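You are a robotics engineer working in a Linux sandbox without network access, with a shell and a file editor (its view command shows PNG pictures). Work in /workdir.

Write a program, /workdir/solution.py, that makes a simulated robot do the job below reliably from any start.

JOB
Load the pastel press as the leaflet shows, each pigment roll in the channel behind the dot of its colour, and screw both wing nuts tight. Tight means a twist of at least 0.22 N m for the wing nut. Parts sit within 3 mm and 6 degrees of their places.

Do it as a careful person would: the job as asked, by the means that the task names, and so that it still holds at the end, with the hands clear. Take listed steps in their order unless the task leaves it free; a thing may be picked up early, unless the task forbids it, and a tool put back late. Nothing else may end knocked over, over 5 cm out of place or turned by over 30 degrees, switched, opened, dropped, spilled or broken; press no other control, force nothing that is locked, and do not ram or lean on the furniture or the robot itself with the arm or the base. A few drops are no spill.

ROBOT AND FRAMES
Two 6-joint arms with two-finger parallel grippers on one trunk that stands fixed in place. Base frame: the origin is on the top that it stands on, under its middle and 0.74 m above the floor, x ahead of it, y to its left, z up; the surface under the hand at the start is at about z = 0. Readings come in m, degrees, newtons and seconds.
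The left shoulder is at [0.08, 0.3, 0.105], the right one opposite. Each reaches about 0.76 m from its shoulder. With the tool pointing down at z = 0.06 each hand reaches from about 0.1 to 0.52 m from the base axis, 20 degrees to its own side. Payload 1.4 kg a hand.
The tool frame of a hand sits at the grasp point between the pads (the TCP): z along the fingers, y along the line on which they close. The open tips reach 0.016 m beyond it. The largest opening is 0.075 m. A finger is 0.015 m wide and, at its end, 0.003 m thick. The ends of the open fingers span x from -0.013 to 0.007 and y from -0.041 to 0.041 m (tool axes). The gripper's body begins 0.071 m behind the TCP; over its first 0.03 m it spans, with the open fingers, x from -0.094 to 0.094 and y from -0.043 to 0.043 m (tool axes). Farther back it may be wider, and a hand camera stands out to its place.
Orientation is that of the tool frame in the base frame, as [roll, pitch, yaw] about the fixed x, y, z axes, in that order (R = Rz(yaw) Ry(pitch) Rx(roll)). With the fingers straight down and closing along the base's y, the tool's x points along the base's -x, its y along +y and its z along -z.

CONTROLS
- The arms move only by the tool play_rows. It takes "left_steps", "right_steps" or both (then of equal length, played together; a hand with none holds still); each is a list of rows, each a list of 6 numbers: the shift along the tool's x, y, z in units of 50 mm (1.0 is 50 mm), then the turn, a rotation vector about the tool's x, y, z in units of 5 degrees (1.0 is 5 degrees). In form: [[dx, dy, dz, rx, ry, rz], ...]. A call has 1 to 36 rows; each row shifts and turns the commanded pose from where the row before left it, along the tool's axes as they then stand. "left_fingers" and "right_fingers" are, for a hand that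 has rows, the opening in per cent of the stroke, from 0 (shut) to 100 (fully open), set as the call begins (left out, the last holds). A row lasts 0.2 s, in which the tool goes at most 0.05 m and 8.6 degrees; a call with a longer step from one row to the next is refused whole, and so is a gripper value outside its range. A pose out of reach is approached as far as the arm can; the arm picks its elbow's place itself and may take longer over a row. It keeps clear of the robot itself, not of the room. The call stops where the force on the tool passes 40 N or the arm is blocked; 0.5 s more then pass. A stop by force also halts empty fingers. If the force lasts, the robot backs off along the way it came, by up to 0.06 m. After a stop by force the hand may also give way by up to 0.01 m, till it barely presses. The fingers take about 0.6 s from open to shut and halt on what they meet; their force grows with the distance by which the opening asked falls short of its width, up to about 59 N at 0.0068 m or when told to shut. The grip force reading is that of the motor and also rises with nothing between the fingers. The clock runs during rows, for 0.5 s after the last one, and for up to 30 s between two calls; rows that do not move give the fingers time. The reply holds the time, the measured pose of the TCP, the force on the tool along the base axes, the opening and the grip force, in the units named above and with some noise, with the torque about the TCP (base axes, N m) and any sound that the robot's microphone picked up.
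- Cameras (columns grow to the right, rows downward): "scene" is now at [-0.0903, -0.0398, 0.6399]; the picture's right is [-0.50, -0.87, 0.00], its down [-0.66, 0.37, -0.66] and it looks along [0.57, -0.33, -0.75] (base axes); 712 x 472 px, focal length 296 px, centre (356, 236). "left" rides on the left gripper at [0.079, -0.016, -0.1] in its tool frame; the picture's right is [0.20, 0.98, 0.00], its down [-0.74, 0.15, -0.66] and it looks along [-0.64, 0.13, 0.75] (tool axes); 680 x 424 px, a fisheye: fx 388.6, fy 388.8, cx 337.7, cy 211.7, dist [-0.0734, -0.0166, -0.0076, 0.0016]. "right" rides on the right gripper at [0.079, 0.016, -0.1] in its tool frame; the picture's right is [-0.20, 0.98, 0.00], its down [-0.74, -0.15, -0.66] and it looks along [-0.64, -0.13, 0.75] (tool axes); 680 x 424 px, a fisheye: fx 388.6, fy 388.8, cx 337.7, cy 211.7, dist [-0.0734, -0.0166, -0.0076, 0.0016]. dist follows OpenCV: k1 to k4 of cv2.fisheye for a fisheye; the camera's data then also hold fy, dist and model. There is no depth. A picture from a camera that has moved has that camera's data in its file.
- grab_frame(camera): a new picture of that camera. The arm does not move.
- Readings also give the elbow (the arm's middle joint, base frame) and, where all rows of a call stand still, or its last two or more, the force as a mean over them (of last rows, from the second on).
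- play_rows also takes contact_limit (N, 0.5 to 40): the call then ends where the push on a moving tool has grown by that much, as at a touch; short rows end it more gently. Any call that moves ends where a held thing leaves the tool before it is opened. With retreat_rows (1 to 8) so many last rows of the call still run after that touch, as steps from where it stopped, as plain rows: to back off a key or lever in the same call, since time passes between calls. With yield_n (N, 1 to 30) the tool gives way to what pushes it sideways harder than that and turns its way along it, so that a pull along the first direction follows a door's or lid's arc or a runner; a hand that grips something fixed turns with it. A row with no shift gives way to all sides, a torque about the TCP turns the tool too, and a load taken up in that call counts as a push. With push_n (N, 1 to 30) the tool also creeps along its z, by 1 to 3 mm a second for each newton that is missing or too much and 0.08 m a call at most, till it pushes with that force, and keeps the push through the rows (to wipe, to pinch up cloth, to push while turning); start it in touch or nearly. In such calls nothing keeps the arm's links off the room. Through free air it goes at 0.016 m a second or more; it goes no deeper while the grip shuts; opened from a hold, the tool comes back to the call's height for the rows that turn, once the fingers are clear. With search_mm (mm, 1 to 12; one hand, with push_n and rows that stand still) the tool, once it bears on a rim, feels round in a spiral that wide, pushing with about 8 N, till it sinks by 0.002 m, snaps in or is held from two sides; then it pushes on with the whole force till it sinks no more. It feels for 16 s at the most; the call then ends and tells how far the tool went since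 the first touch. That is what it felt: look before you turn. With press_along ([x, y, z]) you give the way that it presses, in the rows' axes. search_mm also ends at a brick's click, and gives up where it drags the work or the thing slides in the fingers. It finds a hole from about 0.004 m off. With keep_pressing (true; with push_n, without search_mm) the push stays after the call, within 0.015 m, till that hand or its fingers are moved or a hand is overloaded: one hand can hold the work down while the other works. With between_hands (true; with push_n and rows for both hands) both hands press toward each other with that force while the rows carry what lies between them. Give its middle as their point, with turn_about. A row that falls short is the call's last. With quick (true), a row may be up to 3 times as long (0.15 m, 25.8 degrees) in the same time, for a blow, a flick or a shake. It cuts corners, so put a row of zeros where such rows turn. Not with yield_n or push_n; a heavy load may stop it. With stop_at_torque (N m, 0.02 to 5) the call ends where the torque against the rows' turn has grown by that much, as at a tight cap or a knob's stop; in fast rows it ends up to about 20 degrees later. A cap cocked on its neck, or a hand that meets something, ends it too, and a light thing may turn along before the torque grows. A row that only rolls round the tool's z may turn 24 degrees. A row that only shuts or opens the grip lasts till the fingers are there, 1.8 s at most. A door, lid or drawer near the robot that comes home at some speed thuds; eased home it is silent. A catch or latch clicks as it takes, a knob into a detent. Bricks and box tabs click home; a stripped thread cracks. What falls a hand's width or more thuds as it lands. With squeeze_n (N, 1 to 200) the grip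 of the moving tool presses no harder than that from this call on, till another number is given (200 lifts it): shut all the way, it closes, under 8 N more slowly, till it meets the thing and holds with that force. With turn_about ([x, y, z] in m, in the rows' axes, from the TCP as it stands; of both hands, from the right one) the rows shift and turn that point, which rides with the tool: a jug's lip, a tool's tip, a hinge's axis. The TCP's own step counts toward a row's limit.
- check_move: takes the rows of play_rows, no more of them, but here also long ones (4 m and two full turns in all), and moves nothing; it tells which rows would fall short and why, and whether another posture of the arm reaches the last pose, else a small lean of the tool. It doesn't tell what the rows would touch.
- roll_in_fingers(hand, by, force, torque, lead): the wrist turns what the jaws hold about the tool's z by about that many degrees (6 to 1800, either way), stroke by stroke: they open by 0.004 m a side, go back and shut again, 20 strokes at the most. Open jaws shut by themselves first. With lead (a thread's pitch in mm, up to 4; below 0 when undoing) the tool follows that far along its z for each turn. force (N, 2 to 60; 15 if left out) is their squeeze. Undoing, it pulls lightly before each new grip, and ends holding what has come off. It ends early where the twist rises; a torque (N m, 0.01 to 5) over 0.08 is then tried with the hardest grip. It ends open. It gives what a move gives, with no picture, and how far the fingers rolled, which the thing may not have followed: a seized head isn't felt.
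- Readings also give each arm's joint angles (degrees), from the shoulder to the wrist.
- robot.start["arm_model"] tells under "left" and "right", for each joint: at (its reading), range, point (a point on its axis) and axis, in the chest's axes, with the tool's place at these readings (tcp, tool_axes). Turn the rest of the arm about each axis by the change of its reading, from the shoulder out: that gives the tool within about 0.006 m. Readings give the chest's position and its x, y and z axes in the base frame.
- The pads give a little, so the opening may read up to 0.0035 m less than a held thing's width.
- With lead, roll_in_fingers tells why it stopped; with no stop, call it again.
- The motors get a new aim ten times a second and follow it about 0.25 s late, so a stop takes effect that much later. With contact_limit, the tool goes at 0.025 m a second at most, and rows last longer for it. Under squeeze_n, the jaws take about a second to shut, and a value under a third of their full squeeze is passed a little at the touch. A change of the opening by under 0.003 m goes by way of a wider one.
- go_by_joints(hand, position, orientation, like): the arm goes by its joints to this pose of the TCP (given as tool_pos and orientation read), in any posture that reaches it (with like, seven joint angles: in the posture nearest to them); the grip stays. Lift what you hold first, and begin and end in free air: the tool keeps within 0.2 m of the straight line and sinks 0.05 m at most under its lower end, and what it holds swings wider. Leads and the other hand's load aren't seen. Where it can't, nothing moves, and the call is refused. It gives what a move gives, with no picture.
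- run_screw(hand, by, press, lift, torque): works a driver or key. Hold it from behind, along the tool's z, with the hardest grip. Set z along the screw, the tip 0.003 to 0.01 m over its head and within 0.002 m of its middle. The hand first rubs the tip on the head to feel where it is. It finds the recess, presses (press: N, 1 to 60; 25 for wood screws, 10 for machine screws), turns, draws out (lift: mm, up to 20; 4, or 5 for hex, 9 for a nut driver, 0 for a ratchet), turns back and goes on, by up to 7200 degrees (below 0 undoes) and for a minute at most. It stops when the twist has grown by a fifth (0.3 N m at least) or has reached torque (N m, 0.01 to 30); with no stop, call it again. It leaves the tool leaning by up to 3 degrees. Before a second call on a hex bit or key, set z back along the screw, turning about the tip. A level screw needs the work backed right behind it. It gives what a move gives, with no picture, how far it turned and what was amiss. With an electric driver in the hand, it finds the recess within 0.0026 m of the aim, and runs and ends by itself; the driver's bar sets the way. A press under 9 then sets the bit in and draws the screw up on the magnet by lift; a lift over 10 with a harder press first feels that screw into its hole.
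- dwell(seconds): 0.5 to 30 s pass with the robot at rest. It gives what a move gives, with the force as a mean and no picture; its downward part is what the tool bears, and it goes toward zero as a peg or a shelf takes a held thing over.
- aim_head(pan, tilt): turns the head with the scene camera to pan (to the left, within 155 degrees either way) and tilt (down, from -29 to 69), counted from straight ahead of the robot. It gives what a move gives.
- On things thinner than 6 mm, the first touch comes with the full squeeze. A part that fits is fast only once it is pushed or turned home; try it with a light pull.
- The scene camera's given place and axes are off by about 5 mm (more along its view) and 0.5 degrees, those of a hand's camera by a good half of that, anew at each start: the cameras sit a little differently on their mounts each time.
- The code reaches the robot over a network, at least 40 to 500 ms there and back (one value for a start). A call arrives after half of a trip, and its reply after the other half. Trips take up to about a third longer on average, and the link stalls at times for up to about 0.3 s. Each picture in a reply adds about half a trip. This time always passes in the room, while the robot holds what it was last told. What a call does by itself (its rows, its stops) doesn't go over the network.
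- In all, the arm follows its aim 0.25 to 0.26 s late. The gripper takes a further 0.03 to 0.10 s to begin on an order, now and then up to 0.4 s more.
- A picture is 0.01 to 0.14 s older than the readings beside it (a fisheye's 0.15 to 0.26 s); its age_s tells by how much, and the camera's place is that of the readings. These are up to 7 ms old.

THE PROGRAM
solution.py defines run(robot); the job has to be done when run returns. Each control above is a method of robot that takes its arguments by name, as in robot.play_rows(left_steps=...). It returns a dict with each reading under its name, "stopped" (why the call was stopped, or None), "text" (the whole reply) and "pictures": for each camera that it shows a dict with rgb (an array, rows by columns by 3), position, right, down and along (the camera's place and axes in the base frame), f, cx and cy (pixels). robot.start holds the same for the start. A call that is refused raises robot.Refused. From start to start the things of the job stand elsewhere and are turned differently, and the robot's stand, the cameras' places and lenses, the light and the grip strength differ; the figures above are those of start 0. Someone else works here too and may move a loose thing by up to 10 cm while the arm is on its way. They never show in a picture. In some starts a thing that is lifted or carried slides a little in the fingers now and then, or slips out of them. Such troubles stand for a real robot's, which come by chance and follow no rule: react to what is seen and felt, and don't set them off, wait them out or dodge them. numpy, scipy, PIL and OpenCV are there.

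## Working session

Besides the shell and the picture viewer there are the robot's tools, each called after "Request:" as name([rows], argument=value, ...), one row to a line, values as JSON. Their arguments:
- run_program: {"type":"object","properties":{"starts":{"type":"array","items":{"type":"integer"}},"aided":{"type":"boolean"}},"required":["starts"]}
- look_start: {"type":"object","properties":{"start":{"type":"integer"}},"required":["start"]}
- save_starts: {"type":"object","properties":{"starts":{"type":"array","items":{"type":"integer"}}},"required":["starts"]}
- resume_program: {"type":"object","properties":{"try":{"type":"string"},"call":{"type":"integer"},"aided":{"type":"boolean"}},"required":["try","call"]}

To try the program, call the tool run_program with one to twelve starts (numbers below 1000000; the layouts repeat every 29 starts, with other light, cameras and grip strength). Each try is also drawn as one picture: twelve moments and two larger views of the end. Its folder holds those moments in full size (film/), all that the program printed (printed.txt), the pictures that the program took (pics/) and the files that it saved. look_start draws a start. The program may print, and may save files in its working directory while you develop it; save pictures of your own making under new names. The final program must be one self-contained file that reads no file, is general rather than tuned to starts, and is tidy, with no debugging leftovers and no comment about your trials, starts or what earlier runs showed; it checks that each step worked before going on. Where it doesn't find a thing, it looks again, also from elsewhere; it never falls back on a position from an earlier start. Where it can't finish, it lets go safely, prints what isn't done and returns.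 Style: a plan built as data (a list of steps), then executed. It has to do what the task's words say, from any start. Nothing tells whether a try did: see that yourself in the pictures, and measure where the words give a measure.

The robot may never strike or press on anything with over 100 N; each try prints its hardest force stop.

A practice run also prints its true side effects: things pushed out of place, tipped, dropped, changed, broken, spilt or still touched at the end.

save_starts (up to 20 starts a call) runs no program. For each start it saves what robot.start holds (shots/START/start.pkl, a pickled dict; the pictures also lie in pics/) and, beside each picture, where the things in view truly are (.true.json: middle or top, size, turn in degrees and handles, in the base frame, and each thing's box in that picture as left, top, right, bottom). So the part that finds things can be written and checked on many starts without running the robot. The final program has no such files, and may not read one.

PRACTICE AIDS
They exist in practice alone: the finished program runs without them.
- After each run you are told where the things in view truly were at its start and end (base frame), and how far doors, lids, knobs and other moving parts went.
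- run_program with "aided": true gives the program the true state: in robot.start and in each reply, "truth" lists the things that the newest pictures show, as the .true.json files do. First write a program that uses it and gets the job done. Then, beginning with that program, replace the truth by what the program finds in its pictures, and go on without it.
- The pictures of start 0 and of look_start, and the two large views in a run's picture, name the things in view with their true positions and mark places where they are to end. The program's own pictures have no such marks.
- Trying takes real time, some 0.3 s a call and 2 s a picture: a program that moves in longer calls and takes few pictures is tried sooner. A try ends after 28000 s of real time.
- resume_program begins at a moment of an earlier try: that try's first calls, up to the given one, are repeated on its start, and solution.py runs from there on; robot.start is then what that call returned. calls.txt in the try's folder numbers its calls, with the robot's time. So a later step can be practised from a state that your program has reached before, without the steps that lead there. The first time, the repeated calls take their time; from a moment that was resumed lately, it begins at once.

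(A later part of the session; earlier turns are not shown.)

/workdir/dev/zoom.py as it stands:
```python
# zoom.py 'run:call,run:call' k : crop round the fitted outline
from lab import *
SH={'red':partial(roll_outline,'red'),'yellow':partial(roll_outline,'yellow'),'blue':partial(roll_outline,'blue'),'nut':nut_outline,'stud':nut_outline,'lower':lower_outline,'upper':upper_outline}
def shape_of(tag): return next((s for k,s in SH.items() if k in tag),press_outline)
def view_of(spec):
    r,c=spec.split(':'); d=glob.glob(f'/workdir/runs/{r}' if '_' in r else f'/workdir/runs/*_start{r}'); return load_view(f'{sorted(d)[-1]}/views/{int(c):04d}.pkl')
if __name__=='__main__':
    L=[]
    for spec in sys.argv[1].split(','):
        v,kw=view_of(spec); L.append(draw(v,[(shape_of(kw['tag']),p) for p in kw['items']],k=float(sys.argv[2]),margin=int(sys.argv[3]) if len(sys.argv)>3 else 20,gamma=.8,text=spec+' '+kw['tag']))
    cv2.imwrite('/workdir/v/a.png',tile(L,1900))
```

Request:
run_program(starts=[174,183,185,198,190,188,192,179,187,194,189,180], aided=true)

```text
start 174: the program ran to its end; ended at 1462 s after 543 calls; force stops 0; side effects: none; picture: runs/027_start174/film.png
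truly, at the start (base frame, m): lower mould middle [0.793, -0.362, 0.016], turned -52.0 degrees; steel-backed upper mould middle [0.612, -0.497, 0.02], turned -109.0 degrees; blue pigment roll middle [0.313, -0.168, 0.026], turned 135.0 degrees; yellow pigment roll middle [0.274, -0.129, 0.026], turned 135.0 degrees; red pigment roll middle [0.351, -0.207, 0.026], turned 135.0 degrees; wing nut middle [0.422, -0.115, 0.023], turned 135.0 degrees; wing nut middle [0.343, -0.046, 0.023], turned 70.0 degrees; press work board middle [0.521, -0.327, 0.011], turned 135.0 degrees; press bed middle [0.525, -0.323, 0.042], turned 135.0 degrees; leaflet middle [0.266, -0.52, 0.133], turned 143.0 degrees
truly, at the end (base frame, m): lower mould middle [0.521, -0.327, 0.033], turned -45.0 degrees; steel-backed upper mould middle [0.521, -0.327, 0.052], turned 134.0 degrees; wing nut middle [0.569, -0.376, 0.074], turned 89.0 degrees; wing nut middle [0.474, -0.279, 0.074], turned 28.0 degrees; press bed middle [0.526, -0.323, 0.042], turned 134.0 degrees; press work board middle [0.521, -0.328, 0.011], turned 135.0 degrees; leaflet middle [0.257, -0.537, 0.133], turned 147.0 degrees
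screw the far wing nut tight: stopped in row 12 (right hand): the held thing left the tool
screw the far wing nut tight: stopped in row 13 (right hand): the held thing left the tool
try the far wing nut again: stopped in row 14 (right hand): the held thing left the tool
done, cpu 76

start 183: the program ran to its end; ended at 1457 s after 665 calls; force stops 1, the hardest at 40 N; side effects: none; picture: runs/027_start183/film.png
truly, at the start (base frame, m): lower mould middle [0.689, 0.258, 0.017], turned -147.0 degrees; steel-backed upper mould middle [0.752, 0.02, 0.02], turned 149.0 degrees; blue pigment roll middle [0.29, 0.052, 0.026], turned 180.0 degrees; yellow pigment roll middle [0.235, 0.052, 0.026], turned 180.0 degrees; red pigment roll middle [0.345, 0.052, 0.026], turned 180.0 degrees; wing nut middle [0.33, 0.167, 0.023], turned 180.0 degrees; wing nut middle [0.245, 0.167, 0.023], turned 180.0 degrees; leaflet middle [0.556, -0.219, 0.133], turned 172.0 degrees; press bed middle [0.55, 0.093, 0.042], turned 180.0 degrees; press work board middle [0.55, 0.087, 0.011], turned 180.0 degrees
truly, at the end (base frame, m): lower mould middle [0.551, 0.086, 0.033], turned -180.0 degrees; steel-backed upper mould middle [0.785, 0.09, 0.02], turned 154.0 degrees; blue pigment roll middle [0.585, 0.086, 0.042], turned -180.0 degrees; yellow pigment roll middle [0.551, 0.085, 0.042], turned -180.0 degrees; red pigment roll middle [0.517, 0.086, 0.042], turned -180.0 degrees; wing nut middle [0.331, 0.167, 0.023], turned 180.0 degrees; wing nut middle [0.246, 0.167, 0.023], turned 180.0 degrees; leaflet middle [0.556, -0.219, 0.133], turned 172.0 degrees; press bed middle [0.551, 0.093, 0.042], turned -180.0 degrees; press work board middle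 [0.551, 0.087, 0.011], turned 180.0 degrees
set the lower mould on the studs: the lower mould does not go onto the studs
set the lower mould on the studs: the lower mould does not go onto the studs
set the upper mould on the studs: the upper mould cannot be brought within grasp
set the upper mould on the studs: stopped in row 5 (left hand): the force on the tool passed its limit at 40 N (the readings are from after the stop)
set the upper mould on the studs: the upper mould cannot be brought within grasp
set the upper mould on the studs: the upper mould cannot be brought within grasp
set the upper mould on the studs: the upper mould is not where it was seen
NOT DONE 10 set the upper mould on the studs

start 185: the program ran to its end; ended at 1140 s after 438 calls; force stops 4, the hardest at 40 N; side effects: none; picture: runs/027_start185/film.png
truly, at the start (base frame, m): lower mould middle [0.746, 0.255, 0.017], turned 156.0 degrees; steel-backed upper mould middle [0.797, 0.084, 0.02], turned -55.0 degrees; blue pigment roll middle [0.29, 0.052, 0.026], turned 180.0 degrees; yellow pigment roll middle [0.235, 0.052, 0.026], turned 180.0 degrees; red pigment roll middle [0.345, 0.052, 0.026], turned 180.0 degrees; wing nut middle [0.328, 0.158, 0.023], turned 111.0 degrees; wing nut middle [0.245, 0.167, 0.023], turned 180.0 degrees; leaflet middle [0.629, -0.221, 0.133], turned 169.0 degrees; press bed middle [0.55, 0.093, 0.042], turned 180.0 degrees; press work board middle [0.55, 0.087, 0.011], turned 180.0 degrees
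truly, at the end (base frame, m): lower mould middle [0.551, 0.087, 0.033], turned -180.0 degrees; steel-backed upper mould middle [0.804, 0.066, 0.02], turned -50.0 degrees; blue pigment roll middle [0.585, 0.087, 0.042], turned -180.0 degrees; yellow pigment roll middle [0.551, 0.088, 0.042], turned -180.0 degrees; red pigment roll middle [0.517, 0.087, 0.042], turned 180.0 degrees; wing nut middle [0.328, 0.158, 0.023], turned 111.0 degrees; wing nut middle [0.245, 0.167, 0.023], turned 180.0 degrees; press bed middle [0.55, 0.093, 0.042], turned -180.0 degrees; press work board middle [0.55, 0.087, 0.011], turned 180.0 degrees; leaflet middle [0.629, -0.221, 0.133], turned 169.0 degrees
set the upper mould on the studs: stopped in row 5 (left hand): the force on the tool passed its limit at 40 N (the readings are from after the stop)
set the upper mould on the studs: stopped in row 4 (left hand): the force on the tool passed its limit at 40 N (the readings are from after the stop)
set the upper mould on the studs: stopped in row 5 (left hand): the force on the tool passed its limit at 40 N (the readings are from after the stop)
set the upper mould on the studs: stopped in row 5 (left hand): the force on the tool passed its limit at 40 N (the readings are from after the stop)
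set the upper mould on the studs: the upper mould cannot be brought within grasp
NOT DONE 10 set the upper mould on the studs

start 198: the program ran to its end; ended at 1307 s after 509 calls; force stops 3, the hardest at 40 N; side effects: none; picture: runs/027_start198/film.png
truly, at the start (base frame, m): lower mould middle [0.696, 0.199, 0.019], turned -12.0 degrees; steel-backed upper mould middle [0.754, 0.048, 0.02], turned 11.0 degrees; blue pigment roll middle [0.29, 0.052, 0.026], turned 180.0 degrees; yellow pigment roll middle [0.235, 0.052, 0.026], turned 180.0 degrees; red pigment roll middle [0.345, 0.052, 0.026], turned 180.0 degrees; wing nut middle [0.33, 0.167, 0.023], turned -180.0 degrees; wing nut middle [0.232, 0.177, 0.023], turned 113.0 degrees; press bed middle [0.55, 0.093, 0.042], turned -180.0 degrees; press work board middle [0.55, 0.087, 0.011], turned -180.0 degrees; leaflet middle [0.563, -0.215, 0.133], turned -173.0 degrees
truly, at the end (base frame, m): lower mould middle [0.551, 0.087, 0.033], turned 0.0 degrees; steel-backed upper mould middle [0.796, 0.092, 0.02], turned -29.0 degrees; blue pigment roll middle [0.585, 0.088, 0.042], turned -180.0 degrees; yellow pigment roll middle [0.551, 0.086, 0.042], turned 180.0 degrees; red pigment roll middle [0.517, 0.088, 0.042], turned 180.0 degrees; wing nut middle [0.33, 0.167, 0.023], turned -180.0 degrees; wing nut middle [0.232, 0.177, 0.023], turned 113.0 degrees; press bed middle [0.55, 0.093, 0.042], turned -180.0 degrees; press work board middle [0.55, 0.087, 0.011], turned -180.0 degrees; leaflet middle [0.563, -0.215, 0.133], turned -173.0 degrees
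set the upper mould on the studs: stopped in row 2 (left hand): the force on the tool passed its limit at 40 N (the readings are from after the stop)
set the upper mould on the studs: the upper mould cannot be brought within grasp
set the upper mould on the studs: stopped in row 7 (left hand): the force on the tool passed its limit at 40 N (the readings are from after the stop)
set the upper mould on the studs: the upper mould cannot be brought within grasp
set the upper mould on the studs: stopped in row 5 (left hand): the force on the tool passed its limit at 40 N (the readings are from after the stop)
NOT DONE 10 set the upper mould on the studs

start 190: the program ran to its end; ended at 259 s after 94 calls; force stops 0; side effects: none; picture: runs/027_start190/film.png
truly, at the start (base frame, m): lower mould middle [0.803, 0.146, 0.019], turned -108.0 degrees; steel-backed upper mould middle [0.682, 0.032, 0.02], turned -82.0 degrees; blue pigment roll middle [0.19, 0.052, 0.026], turned 180.0 degrees; yellow pigment roll middle [0.135, 0.052, 0.026], turned 180.0 degrees; red pigment roll middle [0.245, 0.052, 0.026], turned 180.0 degrees; wing nut middle [0.22, 0.152, 0.023], turned 15.0 degrees; wing nut middle [0.139, 0.148, 0.023], turned -82.0 degrees; press bed middle [0.45, 0.093, 0.042], turned -180.0 degrees; press work board middle [0.45, 0.087, 0.011], turned -180.0 degrees; leaflet middle [0.542, -0.217, 0.133], turned -176.0 degrees
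truly, at the end (base frame, m): lower mould middle [0.72, 0.229, 0.039], turned -121.0 degrees; steel-backed upper mould middle [0.682, 0.032, 0.02], turned -82.0 degrees; blue pigment roll middle [0.19, 0.052, 0.026], turned -180.0 degrees; yellow pigment roll middle [0.135, 0.052, 0.026], turned -180.0 degrees; red pigment roll middle [0.245, 0.052, 0.026], turned -180.0 degrees; wing nut middle [0.22, 0.152, 0.023], turned 15.0 degrees; wing nut middle [0.139, 0.148, 0.023], turned -82.0 degrees; leaflet middle [0.542, -0.217, 0.133], turned -176.0 degrees; press bed middle [0.45, 0.093, 0.042], turned -180.0 degrees; press work board middle [0.45, 0.087, 0.011], turned -180.0 degrees
set the lower mould on the studs: the lower mould is not where it was seen
set the lower mould on the studs: the lower mould is not where it was seen
set the lower mould on the studs: the lower mould is not where it was seen
set the lower mould on the studs: the lower mould is not where it was seen
set the lower mould on the studs: the lower mould is not where it was seen
NOT DONE 5 set the lower mould on the studs

start 188: the program ran to its end; ended at 1351 s after 517 calls; force stops 0; side effects: none; picture: runs/027_start188/film.png
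truly, at the start (base frame, m): lower mould middle [0.774, -0.415, 0.019], turned -103.0 degrees; steel-backed upper mould middle [0.589, -0.231, 0.02], turned 137.0 degrees; blue pigment roll middle [0.313, -0.168, 0.026], turned 135.0 degrees; yellow pigment roll middle [0.274, -0.129, 0.026], turned 135.0 degrees; red pigment roll middle [0.351, -0.207, 0.026], turned 135.0 degrees; wing nut middle [0.441, -0.108, 0.023], turned 71.0 degrees; wing nut middle [0.362, -0.055, 0.023], turned 135.0 degrees; press work board middle [0.521, -0.327, 0.011], turned 135.0 degrees; press bed middle [0.525, -0.323, 0.042], turned 135.0 degrees; leaflet middle [0.26, -0.514, 0.133], turned 138.0 degrees
truly, at the end (base frame, m): lower mould middle [0.521, -0.328, 0.033], turned -45.0 degrees; steel-backed upper mould middle [0.521, -0.328, 0.052], turned 135.0 degrees; wing nut middle [0.569, -0.376, 0.074], turned -29.0 degrees; wing nut middle [0.473, -0.279, 0.074], turned -161.0 degrees; press bed middle [0.525, -0.324, 0.042], turned 135.0 degrees; press work board middle [0.521, -0.327, 0.011], turned 135.0 degrees; leaflet middle [0.245, -0.538, 0.133], turned 145.0 degrees
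done, cpu 73

start 192: the program ran to its end; ended at 1489 s after 534 calls; force stops 0; side effects: none; picture: runs/027_start192/film.png
truly, at the start (base frame, m): lower mould middle [0.784, -0.394, 0.019], turned -176.0 degrees; steel-backed upper mould middle [0.648, -0.559, 0.02], turned -136.0 degrees; blue pigment roll middle [0.313, -0.168, 0.026], turned 135.0 degrees; yellow pigment roll middle [0.274, -0.129, 0.026], turned 135.0 degrees; red pigment roll middle [0.351, -0.207, 0.026], turned 135.0 degrees; wing nut middle [0.422, -0.115, 0.023], turned 135.0 degrees; wing nut middle [0.362, -0.055, 0.023], turned 135.0 degrees; press work board middle [0.521, -0.327, 0.011], turned 135.0 degrees; press bed middle [0.525, -0.323, 0.042], turned 135.0 degrees; leaflet middle [0.307, -0.552, 0.133], turned 144.0 degrees
truly, at the end (base frame, m): lower mould middle [0.521, -0.328, 0.033], turned 135.0 degrees; steel-backed upper mould middle [0.521, -0.327, 0.052], turned 135.0 degrees; wing nut middle [0.569, -0.376, 0.074], turned 137.0 degrees; wing nut middle [0.473, -0.28, 0.074], turned 155.0 degrees; press bed middle [0.525, -0.324, 0.042], turned 135.0 degrees; press work board middle [0.521, -0.327, 0.011], turned 135.0 degrees; leaflet middle [0.297, -0.575, 0.133], turned 150.0 degrees
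extra: a pose is out of reach
extra: a pose is out of reach
extra: a pose is out of reach
extra: a pose is out of reach
extra: a pose is out of reach
try the near wing nut again: stopped in row 29 (right hand): the held thing left the tool
done, cpu 76

start 179: the program ran to its end; ended at 1381 s after 506 calls; force stops 0; side effects: none; picture: runs/027_start179/film.png
truly, at the start (base frame, m): lower mould middle [0.771, -0.375, 0.019], turned -57.0 degrees; steel-backed upper mould middle [0.598, -0.501, 0.02], turned 25.0 degrees; blue pigment roll middle [0.242, -0.098, 0.026], turned 135.0 degrees; yellow pigment roll middle [0.203, -0.059, 0.026], turned 135.0 degrees; red pigment roll middle [0.281, -0.136, 0.026], turned 135.0 degrees; wing nut middle [0.337, -0.045, 0.023], turned 153.0 degrees; wing nut middle [0.274, 0.011, 0.023], turned -84.0 degrees; press bed middle [0.455, -0.252, 0.042], turned 135.0 degrees; press work board middle [0.45, -0.257, 0.011], turned 135.0 degrees; leaflet middle [0.275, -0.504, 0.133], turned 128.0 degrees
truly, at the end (base frame, m): lower mould middle [0.451, -0.258, 0.033], turned -46.0 degrees; steel-backed upper mould middle [0.451, -0.257, 0.052], turned -45.0 degrees; wing nut middle [0.498, -0.305, 0.074], turned 148.0 degrees; wing nut middle [0.403, -0.208, 0.074], turned 162.0 degrees; press bed middle [0.455, -0.253, 0.042], turned 134.0 degrees; press work board middle [0.451, -0.257, 0.011], turned 135.0 degrees; leaflet middle [0.259, -0.535, 0.133], turned 135.0 degrees
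set the lower mould on the studs: the lower mould does not go onto the studs
done, cpu 68

start 187: the program ran to its end; ended at 1268 s after 505 calls; force stops 1, the hardest at 40 N; side effects: none; picture: runs/027_start187/film.png
truly, at the start (base frame, m): lower mould middle [0.645, -0.492, 0.019], turned 112.0 degrees; steel-backed upper mould middle [0.734, -0.618, 0.02], turned 52.0 degrees; blue pigment roll middle [0.313, -0.168, 0.026], turned 135.0 degrees; yellow pigment roll middle [0.274, -0.129, 0.026], turned 135.0 degrees; red pigment roll middle [0.374, -0.295, 0.018], turned 116.0 degrees; wing nut middle [0.422, -0.115, 0.023], turned 135.0 degrees; wing nut middle [0.375, -0.069, 0.023], turned -81.0 degrees; press work board middle [0.521, -0.327, 0.011], turned 135.0 degrees; press bed middle [0.525, -0.323, 0.042], turned 135.0 degrees; leaflet middle [0.286, -0.531, 0.133], turned 136.0 degrees
truly, at the end (base frame, m): lower mould middle [0.521, -0.328, 0.033], turned 135.0 degrees; steel-backed upper mould middle [0.521, -0.327, 0.052], turned -45.0 degrees; wing nut middle [0.569, -0.376, 0.074], turned -178.0 degrees; wing nut middle [0.376, -0.068, 0.023], turned -81.0 degrees; press bed middle [0.526, -0.323, 0.042], turned 135.0 degrees; press work board middle [0.521, -0.327, 0.011], turned 135.0 degrees; leaflet middle [0.271, -0.558, 0.133], turned 143.0 degrees
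set the upper mould on the studs: stopped in row 3 (right hand): the force on the tool passed its limit at 40 N (the readings are from after the stop)
screw the far wing nut tight: the first wing nut does not go onto its stud
screw the far wing nut tight: the first wing nut does not show on its stud
screw the far wing nut tight: the first wing nut does not show on its stud
screw the far wing nut tight: the first wing nut does not show on its stud
screw the far wing nut tight: the first wing nut does not show on its stud
NOT DONE 11 screw the far wing nut tight

start 194: the program ran to its end; ended at 1606 s after 551 calls; force stops 0; side effects: none; picture: runs/027_start194/film.png
truly, at the start (base frame, m): lower mould middle [0.776, -0.491, 0.019], turned -72.0 degrees; steel-backed upper mould middle [0.544, -0.465, 0.02], turned 44.0 degrees; blue pigment roll middle [0.242, -0.168, 0.026], turned 135.0 degrees; yellow pigment roll middle [0.203, -0.129, 0.026], turned 135.0 degrees; red pigment roll middle [0.281, -0.207, 0.026], turned 135.0 degrees; wing nut middle [0.351, -0.115, 0.023], turned 135.0 degrees; wing nut middle [0.291, -0.055, 0.023], turned 135.0 degrees; press bed middle [0.455, -0.323, 0.042], turned 135.0 degrees; press work board middle [0.45, -0.327, 0.011], turned 135.0 degrees; leaflet middle [0.219, -0.551, 0.133], turned 118.0 degrees
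truly, at the end (base frame, m): lower mould middle [0.451, -0.328, 0.033], turned -46.0 degrees; steel-backed upper mould middle [0.451, -0.328, 0.052], turned -46.0 degrees; wing nut middle [0.498, -0.376, 0.074], turned -45.0 degrees; wing nut middle [0.403, -0.279, 0.074], turned -28.0 degrees; press bed middle [0.455, -0.323, 0.042], turned 135.0 degrees; press work board middle [0.451, -0.327, 0.011], turned 135.0 degrees; leaflet middle [0.187, -0.573, 0.133], turned 127.0 degrees
extra: a pose is out of reach
extra: a pose is out of reach
extra: a pose is out of reach
extra: a pose is out of reach
extra: a pose is out of reach
try the near wing nut again: stopped in row 11 (right hand): the held thing left the tool
try the near wing nut again: stopped in row 10 (right hand): the held thing left the tool
try the near wing nut again: stopped in row 10 (right hand): the held thing left the tool
done, cpu 76

start 189: the program ran to its end; ended at 651 s after 295 calls; force stops 0; side effects: none; picture: runs/027_start189/film.png
truly, at the start (base frame, m): lower mould middle [0.761, -0.409, 0.019], turned 74.0 degrees; steel-backed upper mould middle [0.61, -0.61, 0.02], turned -132.0 degrees; blue pigment roll middle [0.313, -0.168, 0.026], turned 135.0 degrees; yellow pigment roll middle [0.274, -0.129, 0.026], turned 135.0 degrees; red pigment roll middle [0.347, -0.171, 0.026], turned -138.0 degrees; wing nut middle [0.426, -0.094, 0.023], turned -26.0 degrees; wing nut middle [0.362, -0.055, 0.023], turned 135.0 degrees; press work board middle [0.521, -0.327, 0.011], turned 135.0 degrees; press bed middle [0.525, -0.323, 0.042], turned 135.0 degrees; leaflet middle [0.277, -0.504, 0.133], turned 131.0 degrees
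truly, at the end (base frame, m): lower mould middle [0.521, -0.327, 0.033], turned -45.0 degrees; steel-backed upper mould middle [0.521, -0.327, 0.052], turned 135.0 degrees; wing nut middle [0.569, -0.376, 0.082], turned -73.0 degrees; wing nut middle [0.362, -0.055, 0.023], turned 135.0 degrees; press bed middle [0.525, -0.323, 0.042], turned 135.0 degrees; press work board middle [0.521, -0.327, 0.011], turned 135.0 degrees; leaflet middle [0.257, -0.539, 0.133], turned 140.0 degrees
screw the far wing nut tight: the first wing nut does not show on its stud
screw the far wing nut tight: the first wing nut does not show on its stud
screw the far wing nut tight: the first wing nut does not show on its stud
screw the far wing nut tight: the first wing nut does not show on its stud
screw the far wing nut tight: the first wing nut does not show on its stud
NOT DONE 11 screw the far wing nut tight

start 180: the program ran to its end; ended at 628 s after 255 calls; force stops 0; side effects: none; picture: runs/027_start180/film.png
truly, at the start (base frame, m): lower mould middle [0.767, -0.455, 0.019], turned -83.0 degrees; steel-backed upper mould middle [0.552, -0.519, 0.02], turned 159.0 degrees; blue pigment roll middle [0.242, -0.168, 0.026], turned 135.0 degrees; yellow pigment roll middle [0.203, -0.129, 0.026], turned 135.0 degrees; red pigment roll middle [0.281, -0.207, 0.026], turned 135.0 degrees; wing nut middle [0.351, -0.115, 0.023], turned 135.0 degrees; wing nut middle [0.29, -0.035, 0.023], turned -29.0 degrees; press bed middle [0.455, -0.323, 0.042], turned 135.0 degrees; press work board middle [0.45, -0.327, 0.011], turned 135.0 degrees; leaflet middle [0.242, -0.561, 0.133], turned 138.0 degrees
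truly, at the end (base frame, m): lower mould middle [0.45, -0.328, 0.033], turned -45.0 degrees; steel-backed upper mould middle [0.451, -0.327, 0.052], turned 135.0 degrees; wing nut middle [0.365, -0.172, 0.023], turned -76.0 degrees; wing nut middle [0.29, -0.035, 0.023], turned -29.0 degrees; press work board middle [0.45, -0.327, 0.011], turned 135.0 degrees; press bed middle [0.455, -0.323, 0.042], turned 135.0 degrees; leaflet middle [0.242, -0.561, 0.133], turned 138.0 degrees
screw the far wing nut tight: a pose is out of reach
screw the far wing nut tight: a pose is out of reach
screw the far wing nut tight: a pose is out of reach
screw the far wing nut tight: a pose is out of reach
screw the far wing nut tight: a pose is out of reach
NOT DONE 11 screw the far wing nut tight
```

```bash
cd /workdir/runs; grep -h TROUBLE 027_start180/log.txt 027_start192/log.txt | cut -c1-220 | head -14; echo; grep -n "STEP 11" -A60 027_start189/log.txt | grep -v "  fix" | cut -c1-200 | head -70
```

```text
234 TROUBLE why=screw the far wing nut tight: a pose is out of reach @ fit_nut>start_nut>pick>close_in>go
239 TROUBLE why=screw the far wing nut tight: a pose is out of reach @ fit_nut>start_nut>pick>close_in>go
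244 TROUBLE why=screw the far wing nut tight: a pose is out of reach @ fit_nut>start_nut>pick>close_in>go
249 TROUBLE why=screw the far wing nut tight: a pose is out of reach @ fit_nut>start_nut>pick>close_in>go
254 TROUBLE why=screw the far wing nut tight: a pose is out of reach @ fit_nut>start_nut>pick>close_in>go
35 TROUBLE why=extra: a pose is out of reach @ nut_test>drop_nut>go
49 TROUBLE why=extra: a pose is out of reach @ nut_test>drop_nut>go
65 TROUBLE why=extra: a pose is out of reach @ nut_test>drop_nut>go
80 TROUBLE why=extra: a pose is out of reach @ nut_test>drop_nut>go
95 TROUBLE why=extra: a pose is out of reach @ nut_test>drop_nut>go
524 TROUBLE why=try the near wing nut again: stopped in row 29 (right hand): the held thing left the tool @ fit_nut>tighten>stroke>turn>run>_play>_take

235:STEP 11 screw the far wing nut tight cpu 51
237-252 track first wing nut share 0.88 n 69 by=[ 4.6  5.   4.2 -0.2 -0.2 -0.2] true=[ 1.3 -3.6 -0.1]
238-252 nut plan merit=10.966 lean=40. span=130.
240-254 track first wing nut share 0.80 n 60 by=[-0.2 -0.6  1.  -0.5  0.1 -0.8] true=[ 1.7 -3.2 -1. ]
242-256 track first wing nut share 0.88 n 56 by=[-1.   0.2  0.  -0.  -0.2  0.6] true=[ 2.5 -3.9 -1. ]
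243-258 at first wing nut miss=[ 0.3  0.5 -0.5  0.2 -0.1  0. ]
244-261 held first wing nut share 0.60 n 38 shares=[0.596 0.617] by=[ 0.2  0.   0.5 -0.1  0.  -0.2] true=[ 2.4 -3.4 -2.5]
246-263 held first wing nut share 0.76 n 39 shares=[0.764 0.798] by=[-0.2 -0.   0.1  0.1 -0.1  0.6] true=[-0.2 -1.6 -0.4]
248-265 held first wing nut share 0.85 n 40 shares=[0.847 0.903] by=[-0.2  0.  -0.1 -0.  -0.6  0.1] true=[-0.3 -0.9 -0. ]
249-270 nut down now=[ 0.4  1.3 -5.  -0.1 -0.2 -0.1] F=[-2.9  3.3 -2.4]
250-272 ranges ranges=[[ 35. 130.] [ 40. 130.] [ 30. 110.] [ 25.  90.]]
252-274 on stud share 0.59 n 81 now=[-1.4  0.1 -0.6  0.  -0.3 -0.6] z=68.91 yaw=106.093
253-274 TROUBLE why=screw the far wing nut tight: the first wing nut does not show on its stud @ fit_nut>tighten>stroke>see_on_stud
255-277 track first wing nut share 0.84 n 76 by=[ 0.6  1.1 -2.3  0.3 -0.3  0.8] true=[-2.   0.   2.3]
256-277 ranges ranges=[[ 35. 130.] [ 40. 130.] [ 30. 110.] [ 25.  90.]]
258-279 on stud share 0.58 n 80 now=[-2.2 -0.6  1.3 -0.  -0.4 -1.2] z=68.548 yaw=106.255
259-279 TROUBLE why=screw the far wing nut tight: the first wing nut does not show on its stud @ fit_nut>tighten>stroke>see_on_stud
261-282 track first wing nut share 0.81 n 77 by=[ 0.5  0.2  0.   0.2 -0.4 -0.5] true=[-2.3  0.4  2.2]
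262-282 ranges ranges=[[ 35. 130.] [ 40. 130.] [ 30. 110.] [ 25.  90.]]
264-284 on stud share 0.62 n 81 now=[-2.6 -1.3  1.6  0.2 -0.3 -0.6] z=68.933 yaw=106.368
265-284 TROUBLE why=screw the far wing nut tight: the first wing nut does not show on its stud @ fit_nut>tighten>stroke>see_on_stud
267-287 track first wing nut share 0.82 n 77 by=[-0.   0.2 -0.5 -0.   0.2  0.1] true=[-2.5  0.4  2.7]
268-287 ranges ranges=[[ 35. 130.] [ 40. 130.] [ 30. 110.] [ 25.  90.]]
270-289 on stud share 0.62 n 81 now=[-2.6 -1.3  1.8  0.2 -0.3 -0.6] z=68.664 yaw=106.445
271-289 TROUBLE why=screw the far wing nut tight: the first wing nut does not show on its stud @ fit_nut>tighten>stroke>see_on_stud
273-292 track first wing nut share 0.83 n 76 by=[-0.1 -0.   0.1 -0.1 -0.1 -0. ] true=[-2.4  0.3  2.6]
274-292 ranges ranges=[[ 35. 130.] [ 40. 130.] [ 30. 110.] [ 25.  90.]]
276-294 on stud share 0.59 n 81 now=[-2.7 -1.2  1.9  0.1 -0.3 -0.6] z=68.765 yaw=106.393
277-294 TROUBLE why=screw the far wing nut tight: the first wing nut does not show on its stud @ fit_nut>tighten>stroke>see_on_stud
```

```bash
cd /workdir/runs; grep "STEP 11" -A34 027_start187/log.txt | grep -v "  fix" | cut -c1-170; grep -h "on stud" 027_start187/log.txt | tail -8| cut -c1-170; cd ../dev; python3 zoom.py 189:274,189:277,189:279,189:284,189:289 5 25
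```

```text
STEP 11 screw the far wing nut tight cpu 44
308 track first wing nut share 0.92 n 76 by=[-1.  -1.6  0.7  0.1  0.6 -0.1] true=[ 0.3 -2.8  1.3]
308 nut plan merit=10.579 lean=40. span=130.
310 track first wing nut share 0.90 n 59 by=[-2.4 -1.   2.  -0.2 -0.2 -0.6] true=[ 2.6 -3.8 -0.7]
312 track first wing nut share 0.89 n 51 by=[ 0.1  0.2 -0.1 -0.   0.1  0.2] true=[ 2.4 -3.9 -0.7]
314 at first wing nut miss=[ 0.7 -0.1  0.   0.1 -0.   0. ]
317 held first wing nut share 0.74 n 38 shares=[0.743 0.754] by=[-0.1 -0.   0.1 -0.  -0.   0.4] true=[ 2.6 -4.4 -1.5]
319 held first wing nut share 0.62 n 40 shares=[0.624 0.697] by=[-0.2 -0.  -0.2 -0.  -0.3  0.2] true=[ 0.8  0.3 -0.6]
321 held first wing nut share 0.72 n 40 shares=[0.723 0.738] by=[-0.1 -0.   0.1  0.  -0.2 -0. ] true=[ 0.7  0.5 -0.9]
326 nut down now=[-0.4 -0.5  0.6 -0.7 -0.2  0.1] F=[ 2.4 -1.   5. ]
328 held first wing nut share 0.76 n 39 shares=[0.759 0.779] by=[ 0.1 -0.   0.1 -0.  -0.1 -0. ] true=[ 0.7  0.3 -0.8]
333 nut down now=[ 0.7 -0.3  0.7 -0.9 -0.5 -0.1] F=[-4.4  0.9  0.7]
335 held first wing nut share 0.76 n 39 shares=[0.758 0.809] by=[ 0.1  0.  -0.1 -0.1 -0.2 -0.1] true=[ 0.7  0.2 -1.6]
340 nut down now=[ 1.7 -1.3  0.6 -0.9 -0.5 -0.1] F=[-4.2  2.2 -0.3]
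342 held first wing nut share 0.78 n 39 shares=[0.781 0.8  ] by=[ 0.  -0.   0.  -0.  -0.2 -0.1] true=[ 0.8 -0.3 -1. ]
347 nut down now=[-0.6 -1.3  1.4 -1.  -0.9 -0. ] F=[ 2.2 -2.1  3.2]
349 held first wing nut share 0.76 n 39 shares=[0.762 0.778] by=[ 0.  -0.  -0.   0.  -0.2  0. ] true=[ 0.2  0.1 -1. ]
354 nut down now=[ 1.4  0.3  0.9 -0.8 -0.7 -0.1] F=[ 2.8 -1.5  3.5]
356 held first wing nut share 0.79 n 39 shares=[0.793 0.833] by=[ 0.1  0.  -0.  -0.1 -0.4 -0.2] true=[ 0.3 -0.1 -1.1]
361 nut down now=[ 0.8 -3.3  0.7 -1.2 -0.7 -0. ] F=[-2.4  0.4  0.3]
363 held first wing nut share 0.90 n 39 shares=[0.903 0.91 ] by=[ 0.  -0.   0.1  0.  -0.1 -0. ] true=[ 0.3 -0.4 -1.6]
368 nut down now=[ 3.2 -0.6  0.7 -1.1 -0.7 -0. ] F=[ 0.1 -0.1  0.7]
370 held first wing nut share 0.88 n 39 shares=[0.883 0.888] by=[ 0. -0.  0.  0. -0.  0.] true=[ 0.3 -0.4 -1.2]
469 on stud share 0.80 n 89 now=[-0.5 -0.1 -0.3 -0.  -0.3 -0.6] z=64.156 yaw=127.718
474 on stud share 0.73 n 60 now=[ 0.5  0.9 -0.5 -0.1  0.  -0.7] z=63.178 yaw=2.066
479 on stud share 0.81 n 73 now=[-0.8 -0.1  0.6  0.1 -0.1 -2.5] z=63.458 yaw=92.059
484 on stud share 0.86 n 74 now=[-0.5  0.1 -0.1  0.  -0.1 -0. ] z=62.895 yaw=128.264
489 on stud share 0.65 n 44 now=[-0.   0.8 -0.3 -0.1 -0.  -0.5] z=62.134 yaw=2.737
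494 on stud share 0.65 n 45 now=[-1.1  0.9  1.2  0.1 -0.   0.3] z=62.136 yaw=2.75
499 on stud share 0.64 n 45 now=[-1.4  1.1  1.6  0.   0.1  0.3] z=61.987 yaw=2.791
504 on stud share 0.61 n 45 now=[-1.6  1.   1.7  0.1 -0.  -0. ] z=62.099 yaw=2.638
```

View /workdir/v/a.png

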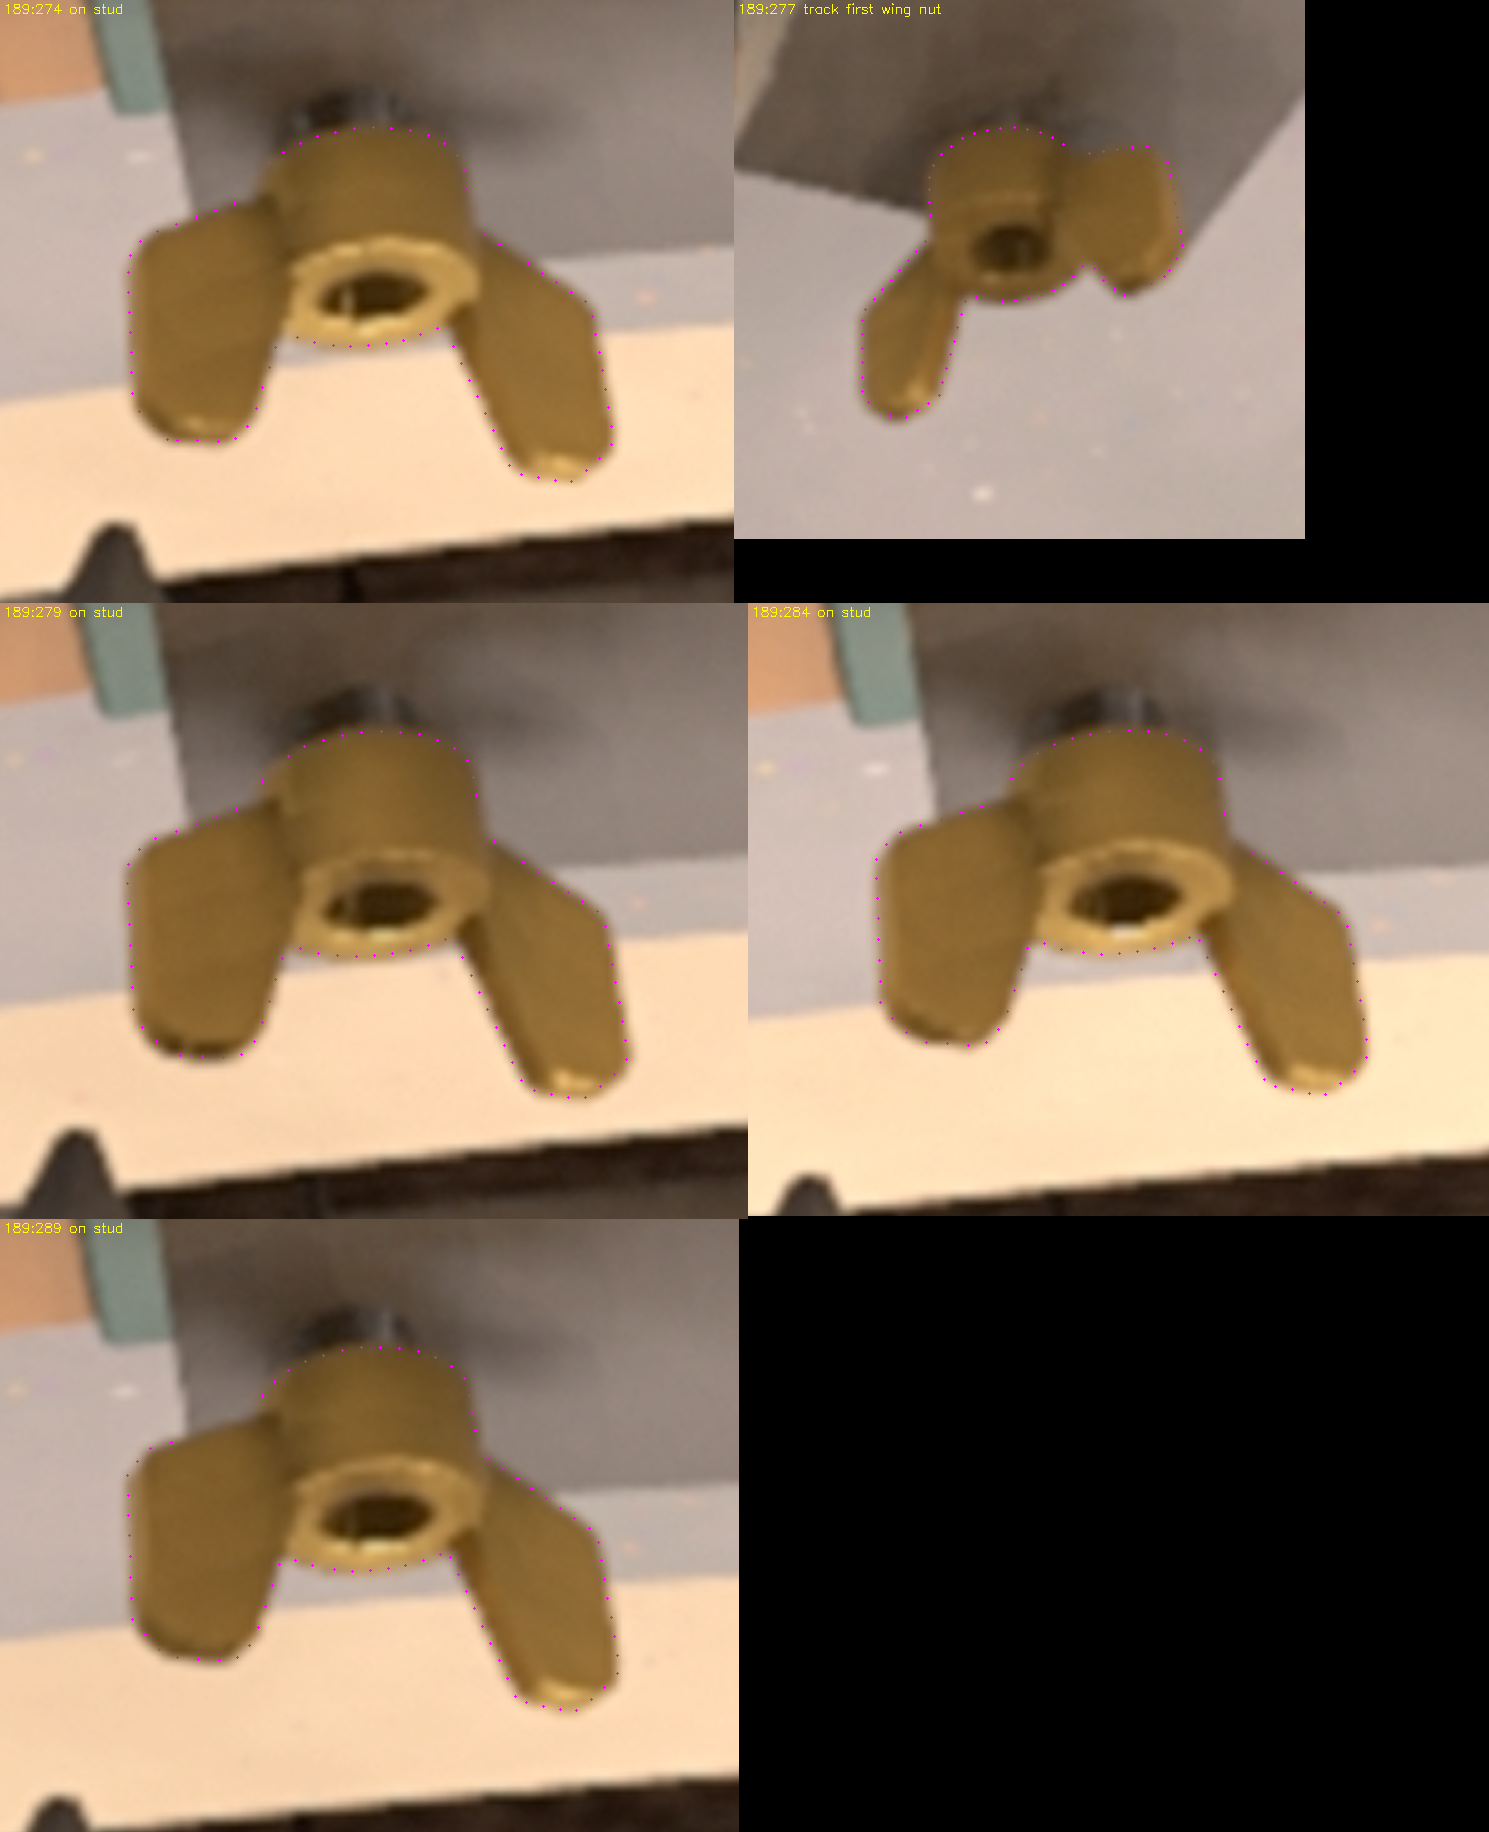

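```bash
cd /workdir/runs; awk '$1>=318 && $1<=405' 027_start187/log.txt | grep -E "fix|nut|TROUBLE" | cut -c1-150 | awk 'NR<=9 || NR>28' | head -34; cd ../dev; python3 zoom.py 187:319,187:321,187:328,187:342,187:363 4 60
```

```text
319   fix share 0.73 n 194 by=[ 0.6  0.4 -0.8 -0.1  0.1  0.4]
319 held first wing nut share 0.62 n 40 shares=[0.624 0.697] by=[-0.2 -0.  -0.2 -0.  -0.3  0.2] true=[ 0.8  0.3 -0.6]
321   fix share 0.74 n 271 by=[-0.7  1.4 -0.1 -0.2 -0.  -0. ]
321 held first wing nut share 0.72 n 40 shares=[0.723 0.738] by=[-0.1 -0.   0.1  0.  -0.2 -0. ] true=[ 0.7  0.5 -0.9]
326 nut down now=[-0.4 -0.5  0.6 -0.7 -0.2  0.1] F=[ 2.4 -1.   5. ]
328   fix share 0.72 n 271 by=[ 0.2 -0.1 -0.5 -0.1 -0.1  0.1]
328 held first wing nut share 0.76 n 39 shares=[0.759 0.779] by=[ 0.1 -0.   0.1 -0.  -0.1 -0. ] true=[ 0.7  0.3 -0.8]
333 nut down now=[ 0.7 -0.3  0.7 -0.9 -0.5 -0.1] F=[-4.4  0.9  0.7]
335   fix share 0.73 n 273 by=[-0.3  0.6 -0.2 -0.1 -0.  -0.1]
382 track first wing nut share 0.92 n 76 by=[ 2.6  0.6 -2.4  0.4  1.2 -0.5] true=[ 0.7 -3.   1.3]
382 nut plan merit=10.558 lean=40. span=130.
384   fix share 0.73 n 341 by=[ 0.3 -0.5 -0.4  0.1 -0.2  0.2]
384 track first wing nut share 0.85 n 60 by=[-1.9 -0.9  2.  -0.2  0.2 -0.1] true=[ 2.7 -3.7 -0.8]
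386   fix share 0.73 n 325 by=[-0.1  0.1 -0.1 -0.  -0.2  0. ]
386 track first wing nut share 0.88 n 51 by=[-0.1  0.2 -0.1 -0.   0.2  0.1] true=[ 2.6 -3.9 -0.7]
388 at first wing nut miss=[ 0.1  0.3  0.4  0.1 -0.  -0.1]
391 held first wing nut share 0.72 n 38 shares=[0.715 0.741] by=[-0.2 -0.1 -0.   0.1  0.1  0.4] true=[ 2.2 -3.7 -2. ]
393   fix share 0.71 n 217 by=[ 0.3  0.3 -0.8 -0.  -0.1  0.1]
393 held first wing nut share 0.73 n 40 shares=[0.729 0.788] by=[-0.2 -0.  -0.   0.  -0.6  0.3] true=[ 0.6 -0.4 -1.3]
395   fix share 0.74 n 272 by=[ 0.   0.4  0.2 -0.1 -0.   0.1]
395 held first wing nut share 0.81 n 40 shares=[0.812 0.843] by=[-0.1  0.   0.1 -0.  -0.  -0. ] true=[ 0.5  0.3 -0.9]
400 nut down now=[-0.3  1.4 -4.1 -0.   0.1 -0.1] F=[ 1.4 -1.2  1.7]
404   fix share 0.75 n 170 by=[ 0.   0.9 -0.6  0.1 -0.1 -0. ]
```

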